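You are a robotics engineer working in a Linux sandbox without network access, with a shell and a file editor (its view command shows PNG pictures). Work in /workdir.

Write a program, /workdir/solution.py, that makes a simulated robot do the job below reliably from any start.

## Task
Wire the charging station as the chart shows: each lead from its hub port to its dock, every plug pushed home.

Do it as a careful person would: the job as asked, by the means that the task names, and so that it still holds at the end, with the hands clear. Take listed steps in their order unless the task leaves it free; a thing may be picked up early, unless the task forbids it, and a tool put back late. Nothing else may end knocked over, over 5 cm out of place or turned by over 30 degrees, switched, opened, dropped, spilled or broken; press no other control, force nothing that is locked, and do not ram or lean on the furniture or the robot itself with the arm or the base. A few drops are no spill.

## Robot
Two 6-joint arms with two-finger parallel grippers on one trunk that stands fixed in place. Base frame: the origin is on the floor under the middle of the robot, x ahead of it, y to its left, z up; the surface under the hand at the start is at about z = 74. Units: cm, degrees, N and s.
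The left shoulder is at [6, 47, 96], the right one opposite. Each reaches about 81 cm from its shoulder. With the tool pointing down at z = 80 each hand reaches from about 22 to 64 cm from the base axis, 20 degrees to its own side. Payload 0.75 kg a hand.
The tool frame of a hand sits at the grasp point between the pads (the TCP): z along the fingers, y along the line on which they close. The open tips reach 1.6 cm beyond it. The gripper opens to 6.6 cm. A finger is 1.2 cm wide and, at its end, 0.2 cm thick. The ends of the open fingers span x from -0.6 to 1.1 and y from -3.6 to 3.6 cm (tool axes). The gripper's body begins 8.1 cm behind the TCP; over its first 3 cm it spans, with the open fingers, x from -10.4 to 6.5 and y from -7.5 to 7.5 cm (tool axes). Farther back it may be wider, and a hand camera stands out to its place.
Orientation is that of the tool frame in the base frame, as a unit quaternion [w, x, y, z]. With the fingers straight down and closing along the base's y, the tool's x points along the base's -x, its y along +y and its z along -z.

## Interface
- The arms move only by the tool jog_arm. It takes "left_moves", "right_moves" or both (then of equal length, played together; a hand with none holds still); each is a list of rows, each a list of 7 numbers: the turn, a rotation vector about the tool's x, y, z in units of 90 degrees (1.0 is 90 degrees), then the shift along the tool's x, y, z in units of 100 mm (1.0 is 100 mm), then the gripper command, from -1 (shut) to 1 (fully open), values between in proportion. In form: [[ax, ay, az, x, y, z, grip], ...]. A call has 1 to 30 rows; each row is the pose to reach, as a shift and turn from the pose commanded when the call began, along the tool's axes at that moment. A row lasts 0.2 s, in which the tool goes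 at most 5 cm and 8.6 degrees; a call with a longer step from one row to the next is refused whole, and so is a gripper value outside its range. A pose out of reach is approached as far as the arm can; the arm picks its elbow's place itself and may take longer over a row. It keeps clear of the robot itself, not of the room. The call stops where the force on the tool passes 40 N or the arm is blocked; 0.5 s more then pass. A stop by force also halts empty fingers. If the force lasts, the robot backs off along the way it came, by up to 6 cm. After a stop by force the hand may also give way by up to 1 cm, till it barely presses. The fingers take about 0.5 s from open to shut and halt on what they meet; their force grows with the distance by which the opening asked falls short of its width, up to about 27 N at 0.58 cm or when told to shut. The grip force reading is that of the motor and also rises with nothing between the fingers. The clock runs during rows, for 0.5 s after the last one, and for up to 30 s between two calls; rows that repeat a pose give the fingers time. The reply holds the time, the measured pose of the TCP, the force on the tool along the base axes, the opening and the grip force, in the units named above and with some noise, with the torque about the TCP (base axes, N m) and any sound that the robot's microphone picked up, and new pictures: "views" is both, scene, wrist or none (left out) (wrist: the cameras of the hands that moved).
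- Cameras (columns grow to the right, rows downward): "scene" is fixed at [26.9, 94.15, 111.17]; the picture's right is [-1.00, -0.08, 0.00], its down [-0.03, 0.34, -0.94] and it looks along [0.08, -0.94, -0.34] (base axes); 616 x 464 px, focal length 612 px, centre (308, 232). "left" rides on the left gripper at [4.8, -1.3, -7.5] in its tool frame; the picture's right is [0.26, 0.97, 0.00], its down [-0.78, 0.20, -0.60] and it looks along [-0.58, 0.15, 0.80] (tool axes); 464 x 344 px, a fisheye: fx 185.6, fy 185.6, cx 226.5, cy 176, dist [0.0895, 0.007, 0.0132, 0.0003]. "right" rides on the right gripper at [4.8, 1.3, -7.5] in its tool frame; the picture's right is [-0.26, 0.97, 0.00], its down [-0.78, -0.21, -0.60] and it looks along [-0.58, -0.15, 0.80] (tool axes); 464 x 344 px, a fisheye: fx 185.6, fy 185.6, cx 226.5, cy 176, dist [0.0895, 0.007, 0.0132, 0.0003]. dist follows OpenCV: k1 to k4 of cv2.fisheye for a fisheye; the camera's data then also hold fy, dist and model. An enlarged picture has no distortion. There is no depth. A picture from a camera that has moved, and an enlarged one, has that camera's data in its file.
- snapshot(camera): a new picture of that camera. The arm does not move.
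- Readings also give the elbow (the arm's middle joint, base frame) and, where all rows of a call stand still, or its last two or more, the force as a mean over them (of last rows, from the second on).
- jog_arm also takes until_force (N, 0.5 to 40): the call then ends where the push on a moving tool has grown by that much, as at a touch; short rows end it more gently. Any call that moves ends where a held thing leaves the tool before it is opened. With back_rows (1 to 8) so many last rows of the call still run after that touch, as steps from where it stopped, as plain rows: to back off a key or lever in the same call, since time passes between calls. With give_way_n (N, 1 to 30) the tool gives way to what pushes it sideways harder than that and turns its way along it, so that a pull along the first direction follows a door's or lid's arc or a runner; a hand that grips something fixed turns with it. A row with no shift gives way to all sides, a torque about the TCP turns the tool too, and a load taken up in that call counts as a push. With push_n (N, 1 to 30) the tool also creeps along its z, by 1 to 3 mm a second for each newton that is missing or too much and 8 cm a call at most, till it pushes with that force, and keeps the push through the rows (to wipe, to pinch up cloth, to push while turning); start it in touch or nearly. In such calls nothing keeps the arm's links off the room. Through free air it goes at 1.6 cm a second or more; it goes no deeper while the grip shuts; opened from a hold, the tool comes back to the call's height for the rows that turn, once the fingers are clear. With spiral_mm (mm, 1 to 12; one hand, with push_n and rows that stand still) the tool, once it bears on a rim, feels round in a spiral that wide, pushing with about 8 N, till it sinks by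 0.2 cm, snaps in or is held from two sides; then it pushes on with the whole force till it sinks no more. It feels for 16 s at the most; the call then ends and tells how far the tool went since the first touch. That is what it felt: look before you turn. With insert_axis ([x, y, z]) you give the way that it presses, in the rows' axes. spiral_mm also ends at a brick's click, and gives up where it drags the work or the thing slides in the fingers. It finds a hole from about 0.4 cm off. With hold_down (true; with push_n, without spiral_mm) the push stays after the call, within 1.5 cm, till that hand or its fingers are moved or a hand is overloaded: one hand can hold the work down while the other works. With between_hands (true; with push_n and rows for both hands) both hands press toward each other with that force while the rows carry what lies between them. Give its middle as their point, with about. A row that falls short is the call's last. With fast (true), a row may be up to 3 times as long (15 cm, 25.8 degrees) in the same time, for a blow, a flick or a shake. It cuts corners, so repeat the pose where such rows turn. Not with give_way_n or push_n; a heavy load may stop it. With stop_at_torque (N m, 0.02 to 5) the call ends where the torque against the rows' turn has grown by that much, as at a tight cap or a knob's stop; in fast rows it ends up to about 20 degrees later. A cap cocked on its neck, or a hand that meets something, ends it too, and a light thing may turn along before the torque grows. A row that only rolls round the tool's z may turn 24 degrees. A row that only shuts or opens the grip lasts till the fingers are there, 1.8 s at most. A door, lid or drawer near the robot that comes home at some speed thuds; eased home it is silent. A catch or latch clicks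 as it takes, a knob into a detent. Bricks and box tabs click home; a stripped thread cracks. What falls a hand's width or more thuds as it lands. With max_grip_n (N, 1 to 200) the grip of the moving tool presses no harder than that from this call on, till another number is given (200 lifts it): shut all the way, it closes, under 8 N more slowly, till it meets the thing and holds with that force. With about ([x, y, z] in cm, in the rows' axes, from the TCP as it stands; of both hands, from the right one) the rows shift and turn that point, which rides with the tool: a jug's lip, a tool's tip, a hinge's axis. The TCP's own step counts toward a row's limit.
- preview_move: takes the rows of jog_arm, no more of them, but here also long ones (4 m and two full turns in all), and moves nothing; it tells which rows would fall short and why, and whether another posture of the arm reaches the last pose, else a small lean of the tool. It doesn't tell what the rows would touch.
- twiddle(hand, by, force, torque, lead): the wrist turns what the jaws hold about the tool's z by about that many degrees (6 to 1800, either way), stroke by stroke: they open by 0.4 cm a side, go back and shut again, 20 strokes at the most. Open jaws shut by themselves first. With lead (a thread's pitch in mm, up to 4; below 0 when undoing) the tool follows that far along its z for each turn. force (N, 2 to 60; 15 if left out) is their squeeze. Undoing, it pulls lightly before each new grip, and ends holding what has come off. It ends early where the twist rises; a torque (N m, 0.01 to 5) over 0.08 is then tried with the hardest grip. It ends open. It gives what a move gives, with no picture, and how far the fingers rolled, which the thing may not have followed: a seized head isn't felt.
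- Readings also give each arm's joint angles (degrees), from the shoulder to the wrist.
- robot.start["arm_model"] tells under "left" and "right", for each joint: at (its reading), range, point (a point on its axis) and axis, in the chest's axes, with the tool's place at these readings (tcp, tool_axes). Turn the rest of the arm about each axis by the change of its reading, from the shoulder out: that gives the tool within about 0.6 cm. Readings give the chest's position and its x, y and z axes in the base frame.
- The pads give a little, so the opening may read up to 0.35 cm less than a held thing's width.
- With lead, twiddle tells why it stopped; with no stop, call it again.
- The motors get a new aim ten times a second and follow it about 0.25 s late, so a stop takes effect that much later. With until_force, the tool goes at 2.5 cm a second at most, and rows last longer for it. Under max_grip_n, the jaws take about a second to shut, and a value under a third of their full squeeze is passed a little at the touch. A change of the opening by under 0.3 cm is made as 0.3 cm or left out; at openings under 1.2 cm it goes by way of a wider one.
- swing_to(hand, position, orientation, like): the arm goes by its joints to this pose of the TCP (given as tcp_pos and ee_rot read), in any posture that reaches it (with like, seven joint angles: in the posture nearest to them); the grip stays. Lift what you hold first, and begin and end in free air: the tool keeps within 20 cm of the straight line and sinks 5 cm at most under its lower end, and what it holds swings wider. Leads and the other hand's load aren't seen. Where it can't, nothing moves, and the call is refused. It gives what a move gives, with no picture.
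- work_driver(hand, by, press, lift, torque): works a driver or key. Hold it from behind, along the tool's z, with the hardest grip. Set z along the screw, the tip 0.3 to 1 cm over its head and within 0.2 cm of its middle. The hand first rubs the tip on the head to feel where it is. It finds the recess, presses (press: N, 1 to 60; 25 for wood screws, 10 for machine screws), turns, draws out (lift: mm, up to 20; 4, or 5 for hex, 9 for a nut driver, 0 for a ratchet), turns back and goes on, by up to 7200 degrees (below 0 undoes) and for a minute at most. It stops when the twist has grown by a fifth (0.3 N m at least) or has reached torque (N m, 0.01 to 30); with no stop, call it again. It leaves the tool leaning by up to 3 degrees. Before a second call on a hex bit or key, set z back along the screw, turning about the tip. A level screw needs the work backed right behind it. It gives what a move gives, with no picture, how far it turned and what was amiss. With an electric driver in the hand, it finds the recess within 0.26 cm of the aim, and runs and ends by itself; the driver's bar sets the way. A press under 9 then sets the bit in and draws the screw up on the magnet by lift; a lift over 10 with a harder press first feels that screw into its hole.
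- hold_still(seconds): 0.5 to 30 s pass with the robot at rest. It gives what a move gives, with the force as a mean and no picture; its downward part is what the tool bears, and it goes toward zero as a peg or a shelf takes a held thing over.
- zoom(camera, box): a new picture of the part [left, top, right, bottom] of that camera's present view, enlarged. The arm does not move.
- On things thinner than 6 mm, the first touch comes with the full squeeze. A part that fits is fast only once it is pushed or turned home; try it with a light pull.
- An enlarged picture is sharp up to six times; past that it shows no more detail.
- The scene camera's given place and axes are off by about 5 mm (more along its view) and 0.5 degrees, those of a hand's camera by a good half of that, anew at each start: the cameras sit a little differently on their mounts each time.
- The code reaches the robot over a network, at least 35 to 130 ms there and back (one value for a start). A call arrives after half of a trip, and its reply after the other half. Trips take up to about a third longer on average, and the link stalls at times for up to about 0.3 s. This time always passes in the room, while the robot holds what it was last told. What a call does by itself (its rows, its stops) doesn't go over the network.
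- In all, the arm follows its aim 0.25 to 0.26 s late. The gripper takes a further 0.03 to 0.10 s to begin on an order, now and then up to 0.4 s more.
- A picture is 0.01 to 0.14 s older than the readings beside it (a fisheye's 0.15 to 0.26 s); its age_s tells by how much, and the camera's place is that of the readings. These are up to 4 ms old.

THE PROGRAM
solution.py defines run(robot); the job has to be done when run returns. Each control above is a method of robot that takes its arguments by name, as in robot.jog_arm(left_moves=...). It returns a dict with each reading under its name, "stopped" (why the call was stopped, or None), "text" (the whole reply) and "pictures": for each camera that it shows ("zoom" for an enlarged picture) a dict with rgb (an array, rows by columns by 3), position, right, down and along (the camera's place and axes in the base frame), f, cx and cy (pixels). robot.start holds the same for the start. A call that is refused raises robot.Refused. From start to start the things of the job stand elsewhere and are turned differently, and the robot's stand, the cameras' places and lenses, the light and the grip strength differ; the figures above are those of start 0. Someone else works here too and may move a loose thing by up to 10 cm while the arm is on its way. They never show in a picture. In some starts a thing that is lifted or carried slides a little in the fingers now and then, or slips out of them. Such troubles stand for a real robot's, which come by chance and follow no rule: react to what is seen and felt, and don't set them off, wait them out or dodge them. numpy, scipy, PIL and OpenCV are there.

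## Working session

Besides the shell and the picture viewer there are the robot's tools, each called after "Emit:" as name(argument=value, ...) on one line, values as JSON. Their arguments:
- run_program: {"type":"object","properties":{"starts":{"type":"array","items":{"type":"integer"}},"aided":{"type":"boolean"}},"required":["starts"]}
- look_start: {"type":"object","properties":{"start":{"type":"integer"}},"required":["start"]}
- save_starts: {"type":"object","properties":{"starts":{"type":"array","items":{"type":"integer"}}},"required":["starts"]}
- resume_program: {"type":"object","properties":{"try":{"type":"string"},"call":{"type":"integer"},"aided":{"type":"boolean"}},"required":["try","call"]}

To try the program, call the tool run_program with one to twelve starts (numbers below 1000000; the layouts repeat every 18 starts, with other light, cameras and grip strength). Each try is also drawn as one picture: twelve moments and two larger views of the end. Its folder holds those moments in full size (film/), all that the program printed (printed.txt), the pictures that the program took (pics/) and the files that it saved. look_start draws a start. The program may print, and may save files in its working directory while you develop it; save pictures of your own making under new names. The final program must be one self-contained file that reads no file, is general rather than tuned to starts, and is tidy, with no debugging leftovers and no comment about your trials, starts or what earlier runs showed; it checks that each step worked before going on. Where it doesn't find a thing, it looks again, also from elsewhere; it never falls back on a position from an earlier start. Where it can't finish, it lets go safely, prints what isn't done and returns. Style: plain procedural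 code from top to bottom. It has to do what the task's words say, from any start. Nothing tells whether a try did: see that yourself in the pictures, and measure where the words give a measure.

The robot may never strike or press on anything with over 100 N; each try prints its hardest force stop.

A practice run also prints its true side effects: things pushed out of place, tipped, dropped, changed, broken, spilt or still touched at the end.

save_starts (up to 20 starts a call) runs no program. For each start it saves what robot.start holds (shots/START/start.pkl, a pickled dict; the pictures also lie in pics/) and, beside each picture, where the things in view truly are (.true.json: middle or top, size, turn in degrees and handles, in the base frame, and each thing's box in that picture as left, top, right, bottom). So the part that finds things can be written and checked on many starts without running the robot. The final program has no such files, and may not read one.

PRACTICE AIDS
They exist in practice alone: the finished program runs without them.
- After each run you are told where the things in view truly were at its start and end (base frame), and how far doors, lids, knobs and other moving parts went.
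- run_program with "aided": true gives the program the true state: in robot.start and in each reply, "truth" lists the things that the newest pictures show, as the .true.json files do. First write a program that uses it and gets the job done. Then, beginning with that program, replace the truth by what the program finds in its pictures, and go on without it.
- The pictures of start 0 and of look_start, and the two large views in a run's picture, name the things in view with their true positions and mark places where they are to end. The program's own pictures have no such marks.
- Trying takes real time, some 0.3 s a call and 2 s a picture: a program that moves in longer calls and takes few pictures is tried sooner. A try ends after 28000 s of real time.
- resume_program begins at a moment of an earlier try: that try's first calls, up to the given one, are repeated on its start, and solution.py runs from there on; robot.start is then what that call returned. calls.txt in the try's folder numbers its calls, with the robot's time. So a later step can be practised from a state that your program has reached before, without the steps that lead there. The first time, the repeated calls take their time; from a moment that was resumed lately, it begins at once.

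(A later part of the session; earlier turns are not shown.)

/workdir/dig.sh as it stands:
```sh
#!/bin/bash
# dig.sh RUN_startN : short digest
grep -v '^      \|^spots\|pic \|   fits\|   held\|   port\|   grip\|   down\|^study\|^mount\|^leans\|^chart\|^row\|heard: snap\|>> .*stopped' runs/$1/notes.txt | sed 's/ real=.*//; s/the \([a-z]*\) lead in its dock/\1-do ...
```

Emit:
run_program(starts=[131,122,123,128,134,135,136,137,138,139,140,141])

```text
start 131: the program ran to its end; ended at 699 s after 611 calls; force stops 0; side effects: none; picture: runs/043_start131/film.png
truly, at the start (base frame, cm): green lead middle [25.4, 22.3, 74.3]; green wide plug middle [36.1, 13.6, 74.5], turned -94.0 degrees; green slim plug middle [37.8, 28.7, 74.5], turned -97.0 degrees; red lead middle [33.5, 49.8, 74.2]; red wide plug middle [43.1, 39.8, 74.5], turned -103.0 degrees; red barrel plug middle [46.7, 54.3, 74.6], turned -104.0 degrees; yellow lead middle [26.0, -26.8, 74.2]; yellow wide plug middle [33.1, -14.9, 74.5], turned -63.0 degrees; yellow barrel plug middle [39.8, -28.3, 74.6], turned -63.0 degrees; orange lead middle [32.7, 9.9, 74.2]; orange wide plug middle [46.7, 10.0, 74.5], turned -122.0 degrees; orange slim plug middle [38.5, -2.6, 74.5], turned -123.0 degrees; wiring chart middle [74.7, 6.4, 87.3], turned -93.0 degrees
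truly, at the end (base frame, cm): green lead middle [38.1, 29.9, 74.9]; green wide plug middle [48.0, 16.0, 76.3], turned -90.0 degrees; green slim plug middle [47.9, 44.5, 76.4], turned -89.0 degrees; red lead middle [38.4, -1.1, 76.3]; red wide plug middle [48.0, 12.0, 76.4], turned -90.0 degrees; red barrel plug middle [48.1, -9.5, 76.4], turned -90.0 degrees; yellow lead middle [39.0, 18.5, 77.0]; yellow wide plug middle [48.0, 8.0, 76.4], turned -91.0 degrees; yellow barrel plug middle [48.0, 29.5, 76.4], turned -90.0 degrees; orange lead middle [38.1, -10.0, 74.9]; orange wide plug middle [48.0, 4.0, 76.3], turned -90.0 degrees; orange slim plug middle [47.9, -24.4, 76.4], turned -92.0 degrees
All plugs are home.

start 122: the program ran to its end; ended at 572 s after 553 calls; force stops 0; side effects: none; picture: runs/043_start122/film.png
truly, at the start (base frame, cm): green lead middle [32.7, 8.8, 74.2]; green wide plug middle [46.1, 3.0, 74.5], turned -77.0 degrees; green slim plug middle [42.6, 17.6, 74.5], turned -77.0 degrees; red lead middle [32.2, 27.4, 74.2]; red wide plug middle [46.1, 26.2, 74.5], turned -62.0 degrees; red barrel plug middle [39.2, 39.5, 74.6], turned -62.0 degrees; yellow lead middle [26.4, -32.4, 74.2]; yellow wide plug middle [39.9, -28.8, 74.5], turned -108.0 degrees; yellow barrel plug middle [35.3, -43.1, 74.6], turned -108.0 degrees; orange lead middle [25.3, -12.7, 74.2]; orange wide plug middle [30.9, 0.1, 74.5], turned -56.0 degrees; orange slim plug middle [39.1, -12.5, 74.5], turned -56.0 degrees; wiring chart middle [74.7, -1.1, 87.3], turned -96.0 degrees
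truly, at the end (base frame, cm): green lead middle [38.1, 20.6, 75.0]; green wide plug middle [48.0, 6.0, 76.4], turned -90.0 degrees; green slim plug middle [47.9, 34.4, 76.4], turned -88.0 degrees; red lead middle [39.2, -7.9, 77.0]; red wide plug middle [48.0, 2.0, 76.4], turned -90.0 degrees; red barrel plug middle [48.1, -19.5, 76.4], turned -91.0 degrees; yellow lead middle [38.3, 10.7, 76.6]; yellow wide plug middle [48.0, -2.0, 76.4], turned -90.0 degrees; yellow barrel plug middle [48.1, 19.5, 76.3], turned -90.0 degrees; orange lead middle [38.2, -20.3, 75.0]; orange wide plug middle [48.0, -6.0, 76.4], turned -89.0 degrees; orange slim plug middle [47.9, -34.5, 76.4], turned -90.0 degrees
All plugs are home.

start 123: the program ran to its end; ended at 726 s after 683 calls; force stops 0; side effects: none; picture: runs/043_start123/film.png
truly, at the start (base frame, cm): green lead middle [28.7, 20.0, 74.2]; green wide plug middle [35.2, 8.6, 74.5], turned -123.0 degrees; green slim plug middle [43.2, 21.2, 74.5], turned -123.0 degrees; red lead middle [26.2, 38.6, 74.2]; red wide plug middle [33.5, 26.8, 74.5], turned -116.0 degrees; red barrel plug middle [40.0, 40.3, 74.6], turned -116.0 degrees; yellow lead middle [33.3, -26.0, 74.2]; yellow wide plug middle [43.8, -17.0, 74.5], turned -82.0 degrees; yellow barrel plug middle [45.9, -31.8, 74.6], turned -82.0 degrees; orange lead middle [26.7, -1.9, 74.2]; orange wide plug middle [40.3, 0.8, 74.5], turned -111.0 degrees; orange slim plug middle [34.8, -13.1, 74.5], turned -111.0 degrees
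truly, at the end (base frame, cm): green lead middle [38.1, 24.7, 75.0]; green wide plug middle [48.0, 11.1, 76.4], turned -92.0 degrees; green slim plug middle [47.9, 39.5, 76.4], turned -89.0 degrees; red lead middle [37.8, -4.7, 76.8]; red wide plug middle [48.0, 7.0, 76.4], turned -89.0 degrees; red barrel plug middle [48.1, -14.5, 76.4], turned -89.0 degrees; yellow lead middle [39.0, 13.7, 77.1]; yellow wide plug middle [48.0, 3.1, 76.4], turned -91.0 degrees; yellow barrel plug middle [48.0, 24.5, 76.4], turned -89.0 degrees; orange lead middle [38.1, -15.3, 75.0]; orange wide plug middle [48.0, -1.0, 76.4], turned -88.0 degrees; orange slim plug middle [47.9, -29.4, 76.4], turned -92.0 degrees
All plugs are home.

start 128: the program ran to its end; ended at 750 s after 670 calls; force stops 0; side effects: none; picture: runs/043_start128/film.png
truly, at the start (base frame, cm): green lead middle [32.6, 16.7, 74.3]; green wide plug middle [43.2, 7.7, 74.5], turned -98.0 degrees; green slim plug middle [45.1, 22.6, 74.5], turned -97.0 degrees; red lead middle [33.7, 29.2, 74.3]; red wide plug middle [47.6, 28.8, 74.5], turned -59.0 degrees; red barrel plug middle [39.9, 41.6, 74.6], turned -59.0 degrees; yellow lead middle [29.5, -30.7, 74.2]; yellow wide plug middle [39.6, -21.1, 74.5], turned -79.0 degrees; yellow barrel plug middle [42.5, -35.9, 74.6], turned -79.0 degrees; orange lead middle [26.4, -6.3, 74.2]; orange wide plug middle [38.1, 1.2, 74.5], turned -90.0 degrees; orange slim plug middle [37.9, -13.8, 74.5], turned -90.0 degrees
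truly, at the end (base frame, cm): green lead middle [41.9, 21.2, 76.2]; green wide plug middle [48.0, 11.0, 76.3], turned -88.0 degrees; green slim plug middle [47.9, 39.2, 76.4], turned -81.0 degrees; red lead middle [42.2, 2.4, 76.2]; red wide plug middle [48.0, 7.1, 76.4], turned -91.0 degrees; red barrel plug middle [48.1, -14.4, 76.4], turned -90.0 degrees; yellow lead middle [39.5, 12.7, 75.8]; yellow wide plug middle [48.0, 3.0, 76.4], turned -91.0 degrees; yellow barrel plug middle [48.0, 24.4, 76.4], turned -89.0 degrees; orange lead middle [38.1, -15.2, 75.0]; orange wide plug middle [48.0, -1.1, 76.3], turned -89.0 degrees; orange slim plug middle [47.9, -29.4, 76.4], turned -93.0 degrees
All plugs are home.

start 134: the program ran to its end; ended at 649 s after 632 calls; force stops 0; side effects: none; picture: runs/043_start134/film.png
truly, at the start (base frame, cm): green lead middle [30.9, 19.7, 74.2]; green wide plug middle [40.9, 10.0, 74.5], turned -101.0 degrees; green slim plug middle [43.7, 24.8, 74.5], turned -101.0 degrees; red lead middle [33.1, 44.2, 74.2]; red wide plug middle [39.4, 31.8, 74.5], turned -120.0 degrees; red barrel plug middle [47.0, 44.7, 74.6], turned -120.0 degrees; yellow lead middle [31.0, -22.3, 74.2]; yellow wide plug middle [44.9, -20.8, 74.5], turned -117.0 degrees; yellow barrel plug middle [38.0, -34.1, 74.6], turned -117.0 degrees; orange lead middle [29.1, -7.3, 74.2]; orange wide plug middle [38.6, 2.7, 74.5], turned -75.0 degrees; orange slim plug middle [42.3, -11.8, 74.5], turned -77.0 degrees; wiring chart middle [72.3, 8.9, 87.3], turned -84.0 degrees
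truly, at the end (base frame, cm): green lead middle [38.1, 25.2, 75.0]; green wide plug middle [48.0, 11.1, 76.4], turned -91.0 degrees; green slim plug middle [47.9, 39.4, 76.4], turned -87.0 degrees; red lead middle [39.5, -4.3, 75.7]; red wide plug middle [48.0, 7.0, 76.4], turned -89.0 degrees; red barrel plug middle [47.9, -14.4, 76.4], turned -92.0 degrees; yellow lead middle [38.1, 14.7, 77.0]; yellow wide plug middle [48.0, 3.0, 76.4], turned -91.0 degrees; yellow barrel plug middle [48.1, 24.5, 76.4], turned -90.0 degrees; orange lead middle [38.1, -15.4, 74.9]; orange wide plug middle [48.0, -1.1, 76.3], turned -88.0 degrees; orange slim plug middle [47.9, -29.5, 76.4], turned -91.0 degrees
All plugs are home.

start 135: the program ran to its end; ended at 681 s after 656 calls; force stops 0; side effects: none; picture: runs/043_start135/film.png
truly, at the start (base frame, cm): green lead middle [25.7, 20.9, 74.2]; green wide plug middle [33.2, 9.1, 74.5], turned -115.0 degrees; green slim plug middle [39.4, 22.8, 74.5], turned -115.0 degrees; red lead middle [31.8, 38.6, 74.2]; red wide plug middle [40.7, 27.9, 74.5], turned -108.0 degrees; red barrel plug middle [45.2, 42.2, 74.6], turned -108.0 degrees; yellow lead middle [31.7, -31.5, 74.2]; yellow wide plug middle [37.2, -18.8, 74.5], turned -56.0 degrees; yellow barrel plug middle [45.7, -31.2, 74.6], turned -56.0 degrees; orange lead middle [30.1, -11.9, 74.2]; orange wide plug middle [37.4, 0.0, 74.5], turned -64.0 degrees; orange slim plug middle [43.8, -13.6, 74.5], turned -64.0 degrees; wiring chart middle [72.1, -3.1, 87.3], turned -90.0 degrees
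truly, at the end (base frame, cm): green lead middle [38.1, 25.2, 75.0]; green wide plug middle [48.0, 11.0, 76.4], turned -90.0 degrees; green slim plug middle [47.9, 39.5, 76.4], turned -88.0 degrees; red lead middle [38.7, -5.2, 76.5]; red wide plug middle [48.0, 7.0, 76.4], turned -89.0 degrees; red barrel plug middle [48.0, -14.4, 76.4], turned -91.0 degrees; yellow lead middle [38.0, 14.8, 77.1]; yellow wide plug middle [48.0, 3.1, 76.4], turned -91.0 degrees; yellow barrel plug middle [48.1, 24.5, 76.4], turned -90.0 degrees; orange lead middle [38.2, -15.3, 75.0]; orange wide plug middle [48.0, -1.0, 76.4], turned -89.0 degrees; orange slim plug middle [47.9, -29.4, 76.4], turned -92.0 degrees
All plugs are home.

start 136: the program ran to its end; ended at 612 s after 587 calls; force stops 0; side effects: none; picture: runs/043_start136/film.png
truly, at the start (base frame, cm): green lead middle [30.8, 14.5, 74.2]; green wide plug middle [42.8, 7.4, 74.5], turned -88.0 degrees; green slim plug middle [42.1, 22.4, 74.5], turned -88.0 degrees; red lead middle [25.6, 36.0, 74.1]; red wide plug middle [38.3, 30.4, 74.5], turned -81.0 degrees; red barrel plug middle [36.1, 45.2, 74.6], turned -81.0 degrees; yellow lead middle [30.1, -24.1, 74.2]; yellow wide plug middle [43.8, -21.8, 74.5], turned -113.0 degrees; yellow barrel plug middle [38.0, -35.6, 74.6], turned -113.0 degrees; orange lead middle [36.7, -9.0, 74.2]; orange wide plug middle [44.4, 2.6, 74.5], turned -66.0 degrees; orange slim plug middle [50.4, -11.2, 74.5], turned -66.0 degrees
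truly, at the end (base frame, cm): green lead middle [43.0, 25.2, 75.0]; green wide plug middle [53.0, 11.1, 76.4], turned -91.0 degrees; green slim plug middle [52.9, 39.4, 76.4], turned -86.0 degrees; red lead middle [43.1, -5.4, 76.5]; red wide plug middle [53.0, 7.0, 76.3], turned -88.0 degrees; red barrel plug middle [53.0, -14.5, 76.3], turned -90.0 degrees; yellow lead middle [43.9, 14.0, 77.1]; yellow wide plug middle [52.9, 3.1, 76.4], turned -92.0 degrees; yellow barrel plug middle [53.1, 24.5, 76.4], turned -89.0 degrees; orange lead middle [43.1, -15.2, 75.0]; orange wide plug middle [53.0, -1.1, 76.3], turned -89.0 degrees; orange slim plug middle [52.9, -29.4, 76.4], turned -93.0 degrees
All plugs are home.

start 137: the program ran to its end; ended at 720 s after 633 calls; force stops 0; side effects: none; picture: runs/043_start137/film.png
truly, at the start (base frame, cm): green lead middle [26.8, 8.9, 74.2]; green wide plug middle [40.5, 6.7, 74.5], turned -66.0 degrees; green slim plug middle [34.5, 20.5, 74.5], turned -67.0 degrees; red lead middle [25.8, 36.8, 74.2]; red wide plug middle [36.3, 27.7, 74.5], turned -98.0 degrees; red barrel plug middle [38.4, 42.5, 74.6], turned -98.0 degrees; yellow lead middle [33.1, -16.2, 74.2]; yellow wide plug middle [44.9, -8.8, 74.5], turned -91.0 degrees; yellow barrel plug middle [44.8, -23.8, 74.6], turned -91.0 degrees; orange lead middle [26.6, 2.6, 74.3]; orange wide plug middle [37.5, 11.6, 74.5], turned -80.0 degrees; orange slim plug middle [38.9, -3.3, 74.5], turned -85.0 degrees; wiring chart middle [70.5, -5.0, 87.3], turned -98.0 degrees
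truly, at the end (base frame, cm): green lead middle [38.1, 25.1, 74.9]; green wide plug middle [48.0, 11.0, 76.3], turned -90.0 degrees; green slim plug middle [47.8, 39.5, 76.4], turned -89.0 degrees; red lead middle [37.8, -4.5, 76.8]; red wide plug middle [48.0, 7.0, 76.4], turned -89.0 degrees; red barrel plug middle [47.9, -14.5, 76.4], turned -89.0 degrees; yellow lead middle [38.9, 14.2, 77.0]; yellow wide plug middle [48.0, 3.1, 76.4], turned -91.0 degrees; yellow barrel plug middle [48.1, 24.5, 76.4], turned -89.0 degrees; orange lead middle [38.2, -15.2, 74.9]; orange wide plug middle [48.0, -1.0, 76.3], turned -89.0 degrees; orange slim plug middle [47.9, -29.4, 76.4], turned -92.0 degrees
All plugs are home.

start 138: the program ran to its end; ended at 675 s after 643 calls; force stops 0; side effects: none; picture: runs/043_start138/film.png
truly, at the start (base frame, cm): green lead middle [37.8, 15.5, 74.2]; green wide plug middle [48.6, 6.6, 74.5], turned -97.0 degrees; green slim plug middle [50.2, 21.5, 74.5], turned -96.0 degrees; red lead middle [32.6, 27.0, 74.4]; red wide plug middle [45.9, 27.1, 74.5], turned -57.0 degrees; red barrel plug middle [39.6, 38.9, 74.6], turned -59.0 degrees; yellow lead middle [31.5, -34.7, 74.2]; yellow wide plug middle [36.7, -21.9, 74.5], turned -55.0 degrees; yellow barrel plug middle [45.4, -34.1, 74.6], turned -55.0 degrees; orange lead middle [30.3, -3.8, 74.2]; orange wide plug middle [42.7, 2.5, 74.5], turned -96.0 degrees; orange slim plug middle [41.0, -12.4, 74.5], turned -96.0 degrees
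truly, at the end (base frame, cm): green lead middle [43.1, 25.2, 75.0]; green wide plug middle [53.0, 11.0, 76.3], turned -91.0 degrees; green slim plug middle [52.9, 39.4, 76.4], turned -87.0 degrees; red lead middle [43.7, -5.2, 76.5]; red wide plug middle [53.0, 6.9, 76.4], turned -88.0 degrees; red barrel plug middle [53.1, -14.4, 76.4], turned -92.0 degrees; yellow lead middle [43.0, 14.8, 76.9]; yellow wide plug middle [53.0, 3.0, 76.4], turned -91.0 degrees; yellow barrel plug middle [53.1, 24.5, 76.3], turned -90.0 degrees; orange lead middle [43.1, -15.3, 75.0]; orange wide plug middle [53.0, -1.1, 76.4], turned -89.0 degrees; orange slim plug middle [52.9, -29.4, 76.4], turned -93.0 degrees
All plugs are home.

start 139: the program ran to its end; ended at 724 s after 689 calls; force stops 0; side effects: none; picture: runs/043_start139/film.png
truly, at the start (base frame, cm): green lead middle [24.8, 18.0, 74.3]; green wide plug middle [37.4, 12.2, 74.5], turned -82.0 degrees; green slim plug middle [35.3, 27.0, 74.5], turned -82.0 degrees; red lead middle [25.0, 34.8, 74.2]; red wide plug middle [38.9, 36.0, 74.5], turned -53.0 degrees; red barrel plug middle [29.8, 47.9, 74.6], turned -53.0 degrees; yellow lead middle [35.0, -35.0, 74.2]; yellow wide plug middle [40.5, -22.2, 74.5], turned -56.0 degrees; yellow barrel plug middle [48.9, -34.7, 74.6], turned -56.0 degrees; orange lead middle [27.2, 8.7, 74.2]; orange wide plug middle [38.5, 16.7, 74.5], turned -87.0 degrees; orange slim plug middle [39.2, 1.7, 74.5], turned -87.0 degrees; wiring chart middle [67.1, 14.7, 87.3], turned -82.0 degrees
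truly, at the end (base frame, cm): green lead middle [33.1, 30.3, 75.1]; green wide plug middle [43.0, 16.1, 76.4], turned -91.0 degrees; green slim plug middle [42.9, 44.5, 76.4], turned -90.0 degrees; red lead middle [34.3, 1.6, 75.6]; red wide plug middle [43.0, 12.0, 76.4], turned -89.0 degrees; red barrel plug middle [43.0, -9.4, 76.4], turned -93.0 degrees; yellow lead middle [33.1, 19.1, 77.1]; yellow wide plug middle [43.0, 8.0, 76.4], turned -90.0 degrees; yellow barrel plug middle [43.1, 29.5, 76.4], turned -90.0 degrees; orange lead middle [33.3, -10.0, 74.9]; orange wide plug middle [43.0, 4.0, 76.3], turned -88.0 degrees; orange slim plug middle [42.9, -24.5, 76.4], turned -90.0 degrees
All plugs are home.

start 140: the program ran to its end; ended at 558 s after 546 calls; force stops 0; side effects: none; picture: runs/043_start140/film.png
truly, at the start (base frame, cm): green lead middle [32.7, 8.8, 74.2]; green wide plug middle [46.1, 3.0, 74.5], turned -77.0 degrees; green slim plug middle [42.6, 17.6, 74.5], turned -77.0 degrees; red lead middle [32.2, 27.4, 74.2]; red wide plug middle [46.1, 26.2, 74.5], turned -62.0 degrees; red barrel plug middle [39.2, 39.5, 74.6], turned -62.0 degrees; yellow lead middle [26.4, -32.4, 74.2]; yellow wide plug middle [39.9, -28.8, 74.5], turned -108.0 degrees; yellow barrel plug middle [35.3, -43.1, 74.6], turned -108.0 degrees; orange lead middle [25.3, -12.7, 74.2]; orange wide plug middle [30.9, 0.1, 74.5], turned -56.0 degrees; orange slim plug middle [39.1, -12.5, 74.5], turned -56.0 degrees
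truly, at the end (base frame, cm): green lead middle [38.2, 20.6, 75.0]; green wide plug middle [48.0, 6.0, 76.4], turned -91.0 degrees; green slim plug middle [47.9, 34.4, 76.4], turned -89.0 degrees; red lead middle [39.0, -8.6, 77.0]; red wide plug middle [48.0, 2.0, 76.4], turned -89.0 degrees; red barrel plug middle [48.1, -19.5, 76.4], turned -91.0 degrees; yellow lead middle [38.2, 10.6, 76.7]; yellow wide plug middle [48.0, -2.0, 76.4], turned -91.0 degrees; yellow barrel plug middle [48.0, 19.5, 76.4], turned -90.0 degrees; orange lead middle [38.2, -20.3, 74.9]; orange wide plug middle [48.0, -6.0, 76.3], turned -90.0 degrees; orange slim plug middle [47.9, -34.5, 76.4], turned -91.0 degrees
All plugs are home.

start 141: the program ran to its end; ended at 661 s after 641 calls; force stops 0; side effects: none; picture: runs/043_start141/film.png
truly, at the start (base frame, cm): green lead middle [28.7, 20.0, 74.2]; green wide plug middle [35.2, 8.6, 74.5], turned -123.0 degrees; green slim plug middle [43.2, 21.2, 74.5], turned -123.0 degrees; red lead middle [26.2, 38.6, 74.2]; red wide plug middle [33.5, 26.8, 74.5], turned -116.0 degrees; red barrel plug middle [40.0, 40.3, 74.6], turned -116.0 degrees; yellow lead middle [33.3, -26.0, 74.2]; yellow wide plug middle [43.8, -17.0, 74.5], turned -82.0 degrees; yellow barrel plug middle [45.9, -31.8, 74.6], turned -82.0 degrees; orange lead middle [26.7, -1.9, 74.2]; orange wide plug middle [40.3, 0.8, 74.5], turned -111.0 degrees; orange slim plug middle [34.8, -13.1, 74.5], turned -111.0 degrees
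truly, at the end (base frame, cm): green lead middle [38.1, 24.7, 75.0]; green wide plug middle [48.0, 11.1, 76.3], turned -91.0 degrees; green slim plug middle [47.9, 39.5, 76.4], turned -89.0 degrees; red lead middle [38.5, -6.2, 76.2]; red wide plug middle [48.0, 7.0, 76.4], turned -89.0 degrees; red barrel plug middle [48.1, -14.5, 76.4], turned -89.0 degrees; yellow lead middle [38.9, 13.4, 76.9]; yellow wide plug middle [47.9, 3.1, 76.4], turned -91.0 degrees; yellow barrel plug middle [48.0, 24.5, 76.3], turned -89.0 degrees; orange lead middle [38.2, -15.3, 75.0]; orange wide plug middle [48.0, -1.0, 76.3], turned -89.0 degrees; orange slim plug middle [47.9, -29.4, 76.4], turned -91.0 degrees
All plugs are home.
```

```bash
cd /workdir && ls && wc -l src/*.py && ./dig.sh 043_start128 | head -120
```

```text
appr.py
boxfit0.py
build.py
dev.py
dev1.py
dig.sh
e.py
e1.py
e10.py
e11.py
e12.py
e2.py
e3.py
e4.py
e5.py
e6.py
e7.py
e8.py
e9.py
ed.py
fits.pkl
fits007.pkl
fits007b.pkl
fits2.pkl
fits3.pkl
kin0.py
lay.py
lib0.py
m.py
mk0.sh
mk1.sh
mm.py
mm2.py
mont.py
off.py
pics
plugfit0.py
runs
shots
snaps.py
solution.py
src
src_v1
src_v10
src_v2
src_v3
src_v4
src_v5
src_v6
src_v8
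st14.py
st16.py
start0
t1.py
t10.py
t11.py
t12.py
t13.py
t2.py
t3.py
t4.py
t5.py
t6.py
t7.py
t8.py
t9.py
t_gd.py
t_hem.py
t_lk.py
t_m.py
t_pl.py
t_pl2.py
t_pl3.py
t_pl4.py
t_pl5.py
t_pl6.py
t_st.py
t_sv.py
t_tip.py
t_tr.py
t_yaw.py
top.py
u1.py
u10.py
u11.py
u12.py
u13.py
u2.py
u3.py
u4.py
u5.py
u6.py
u7.py
u8.py
u9.py
v
w1.py
x1.py
   45 src/debug.py
  365 src/p1.py
  274 src/p2.py
  132 src/p3.py
  190 src/p4.py
  800 src/p5.py
 1806 total
JOB orange-dock 0 t=89.7|aside yellow barrel right 5 [ 44. -35.3 74.6] 11| clearance 4.0 True| hemmed 0.0 0.0| put [ 37.3 -37.1 74.5]
orange-dock 1 t=119.7|aside yellow wide right 5 [ 41. -20.5 74.5] 11| clearance 6.5 True| hemmed 0.0 0.0| put [ 43.3 -44.6 74.5]
orange-dock 2 t=151.1|route right 20 slim [ 39.2 -14. 74.3] 0 True| clearance 11.2 True| hemmed 0.0 0.0| R snap 0.66
green-dock 0 t=193.2|aside red barrel left 5 [41.1 42.3 74.6] 31| clearance 5.3 True| hemmed 0.0 0.0| put [37.3 47.9 74.5]
green-dock 1 t=225.5|aside red wide left 5 [48.9 29.2 74.5] 27| clearance -0.6 True| unsound 0.19 32.1| put [43.3 55.4 74.5]
green-dock 2 t=260.1|route left 15 slim [46.3 25.2 74.3] -65 True| clearance 0.3 True| unsound 0.32 8.7| put [43.3 27.9 74.5]
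green-dock 3 t=297.1|route left 10 slim [42.6 25.7 74.4] -41 True| clearance 3.5 True| hemmed 0.0 0.0| R snap 0.7
orange-hub 0 t=339.3|route right 25 wide [39.6 2.1 74.8] 52 True| clearance 7.0 True| hemmed 0.0 0.0| R snap 0.77
green-hub 0 t=380.9|route left 15 wide [41.8 14.5 74.5] -37 True| clearance 5.0 True| hemmed 0.0 0.0| R snap 0.79
yellow-hub 0 t=419.9|route right 5 wide [ 43.6 -44.4 74.4] -10 False| clearance 5.5 True| hemmed 0.0 0.0| put [34.3 0.4 74.5]
yellow-hub 1 t=456.4|route left 30 wide [34.2 0.3 74.5] 32 True| clearance 14.5 True| hemmed 0.0 0.0| R snap 0.81
yellow-dock 0 t=499.1|route right 25 barrel [ 34.3 -32.6 74.1] -75 False| clearance 10.8 True| hemmed 0.0 0.0| put [34.3 7.9 74.5]
yellow-dock 1 t=538.1|route left 25 barrel [34.8 5.1 74.7] -8 True| clearance 15.4 True| hemmed 0.0 0.0| R snap 0.97
red-hub 0 t=580.8|route left 30 wide [40.1 56.2 74.5] 70 True| clearance 7.2 True| hemmed 0.0 0.0| R snap 0.71
red-dock 0 t=624.4|route left 25 barrel [35.2 40.9 74.5] 70 False| clearance 10.4 True| hemmed 0.0 0.0| put [34.3 0.4 74.5]
red-dock 1 t=662.8|route right 30 barrel [34.7 0.5 74.4] 12 True| clearance 15.4 True| hemmed 0.0 0.0| R snap 1.09| insp orange slim 0.1| insp red barrel 0.1| insp orange wide 0.12| insp yellow wide 0.02| insp red wide 0.01| insp green wide 0.13| insp yellow barrel 0.16| insp green slim 0.13| RIGHTING green-dock 8.7| insp green slim 0.14|END [] t=749.7|
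```

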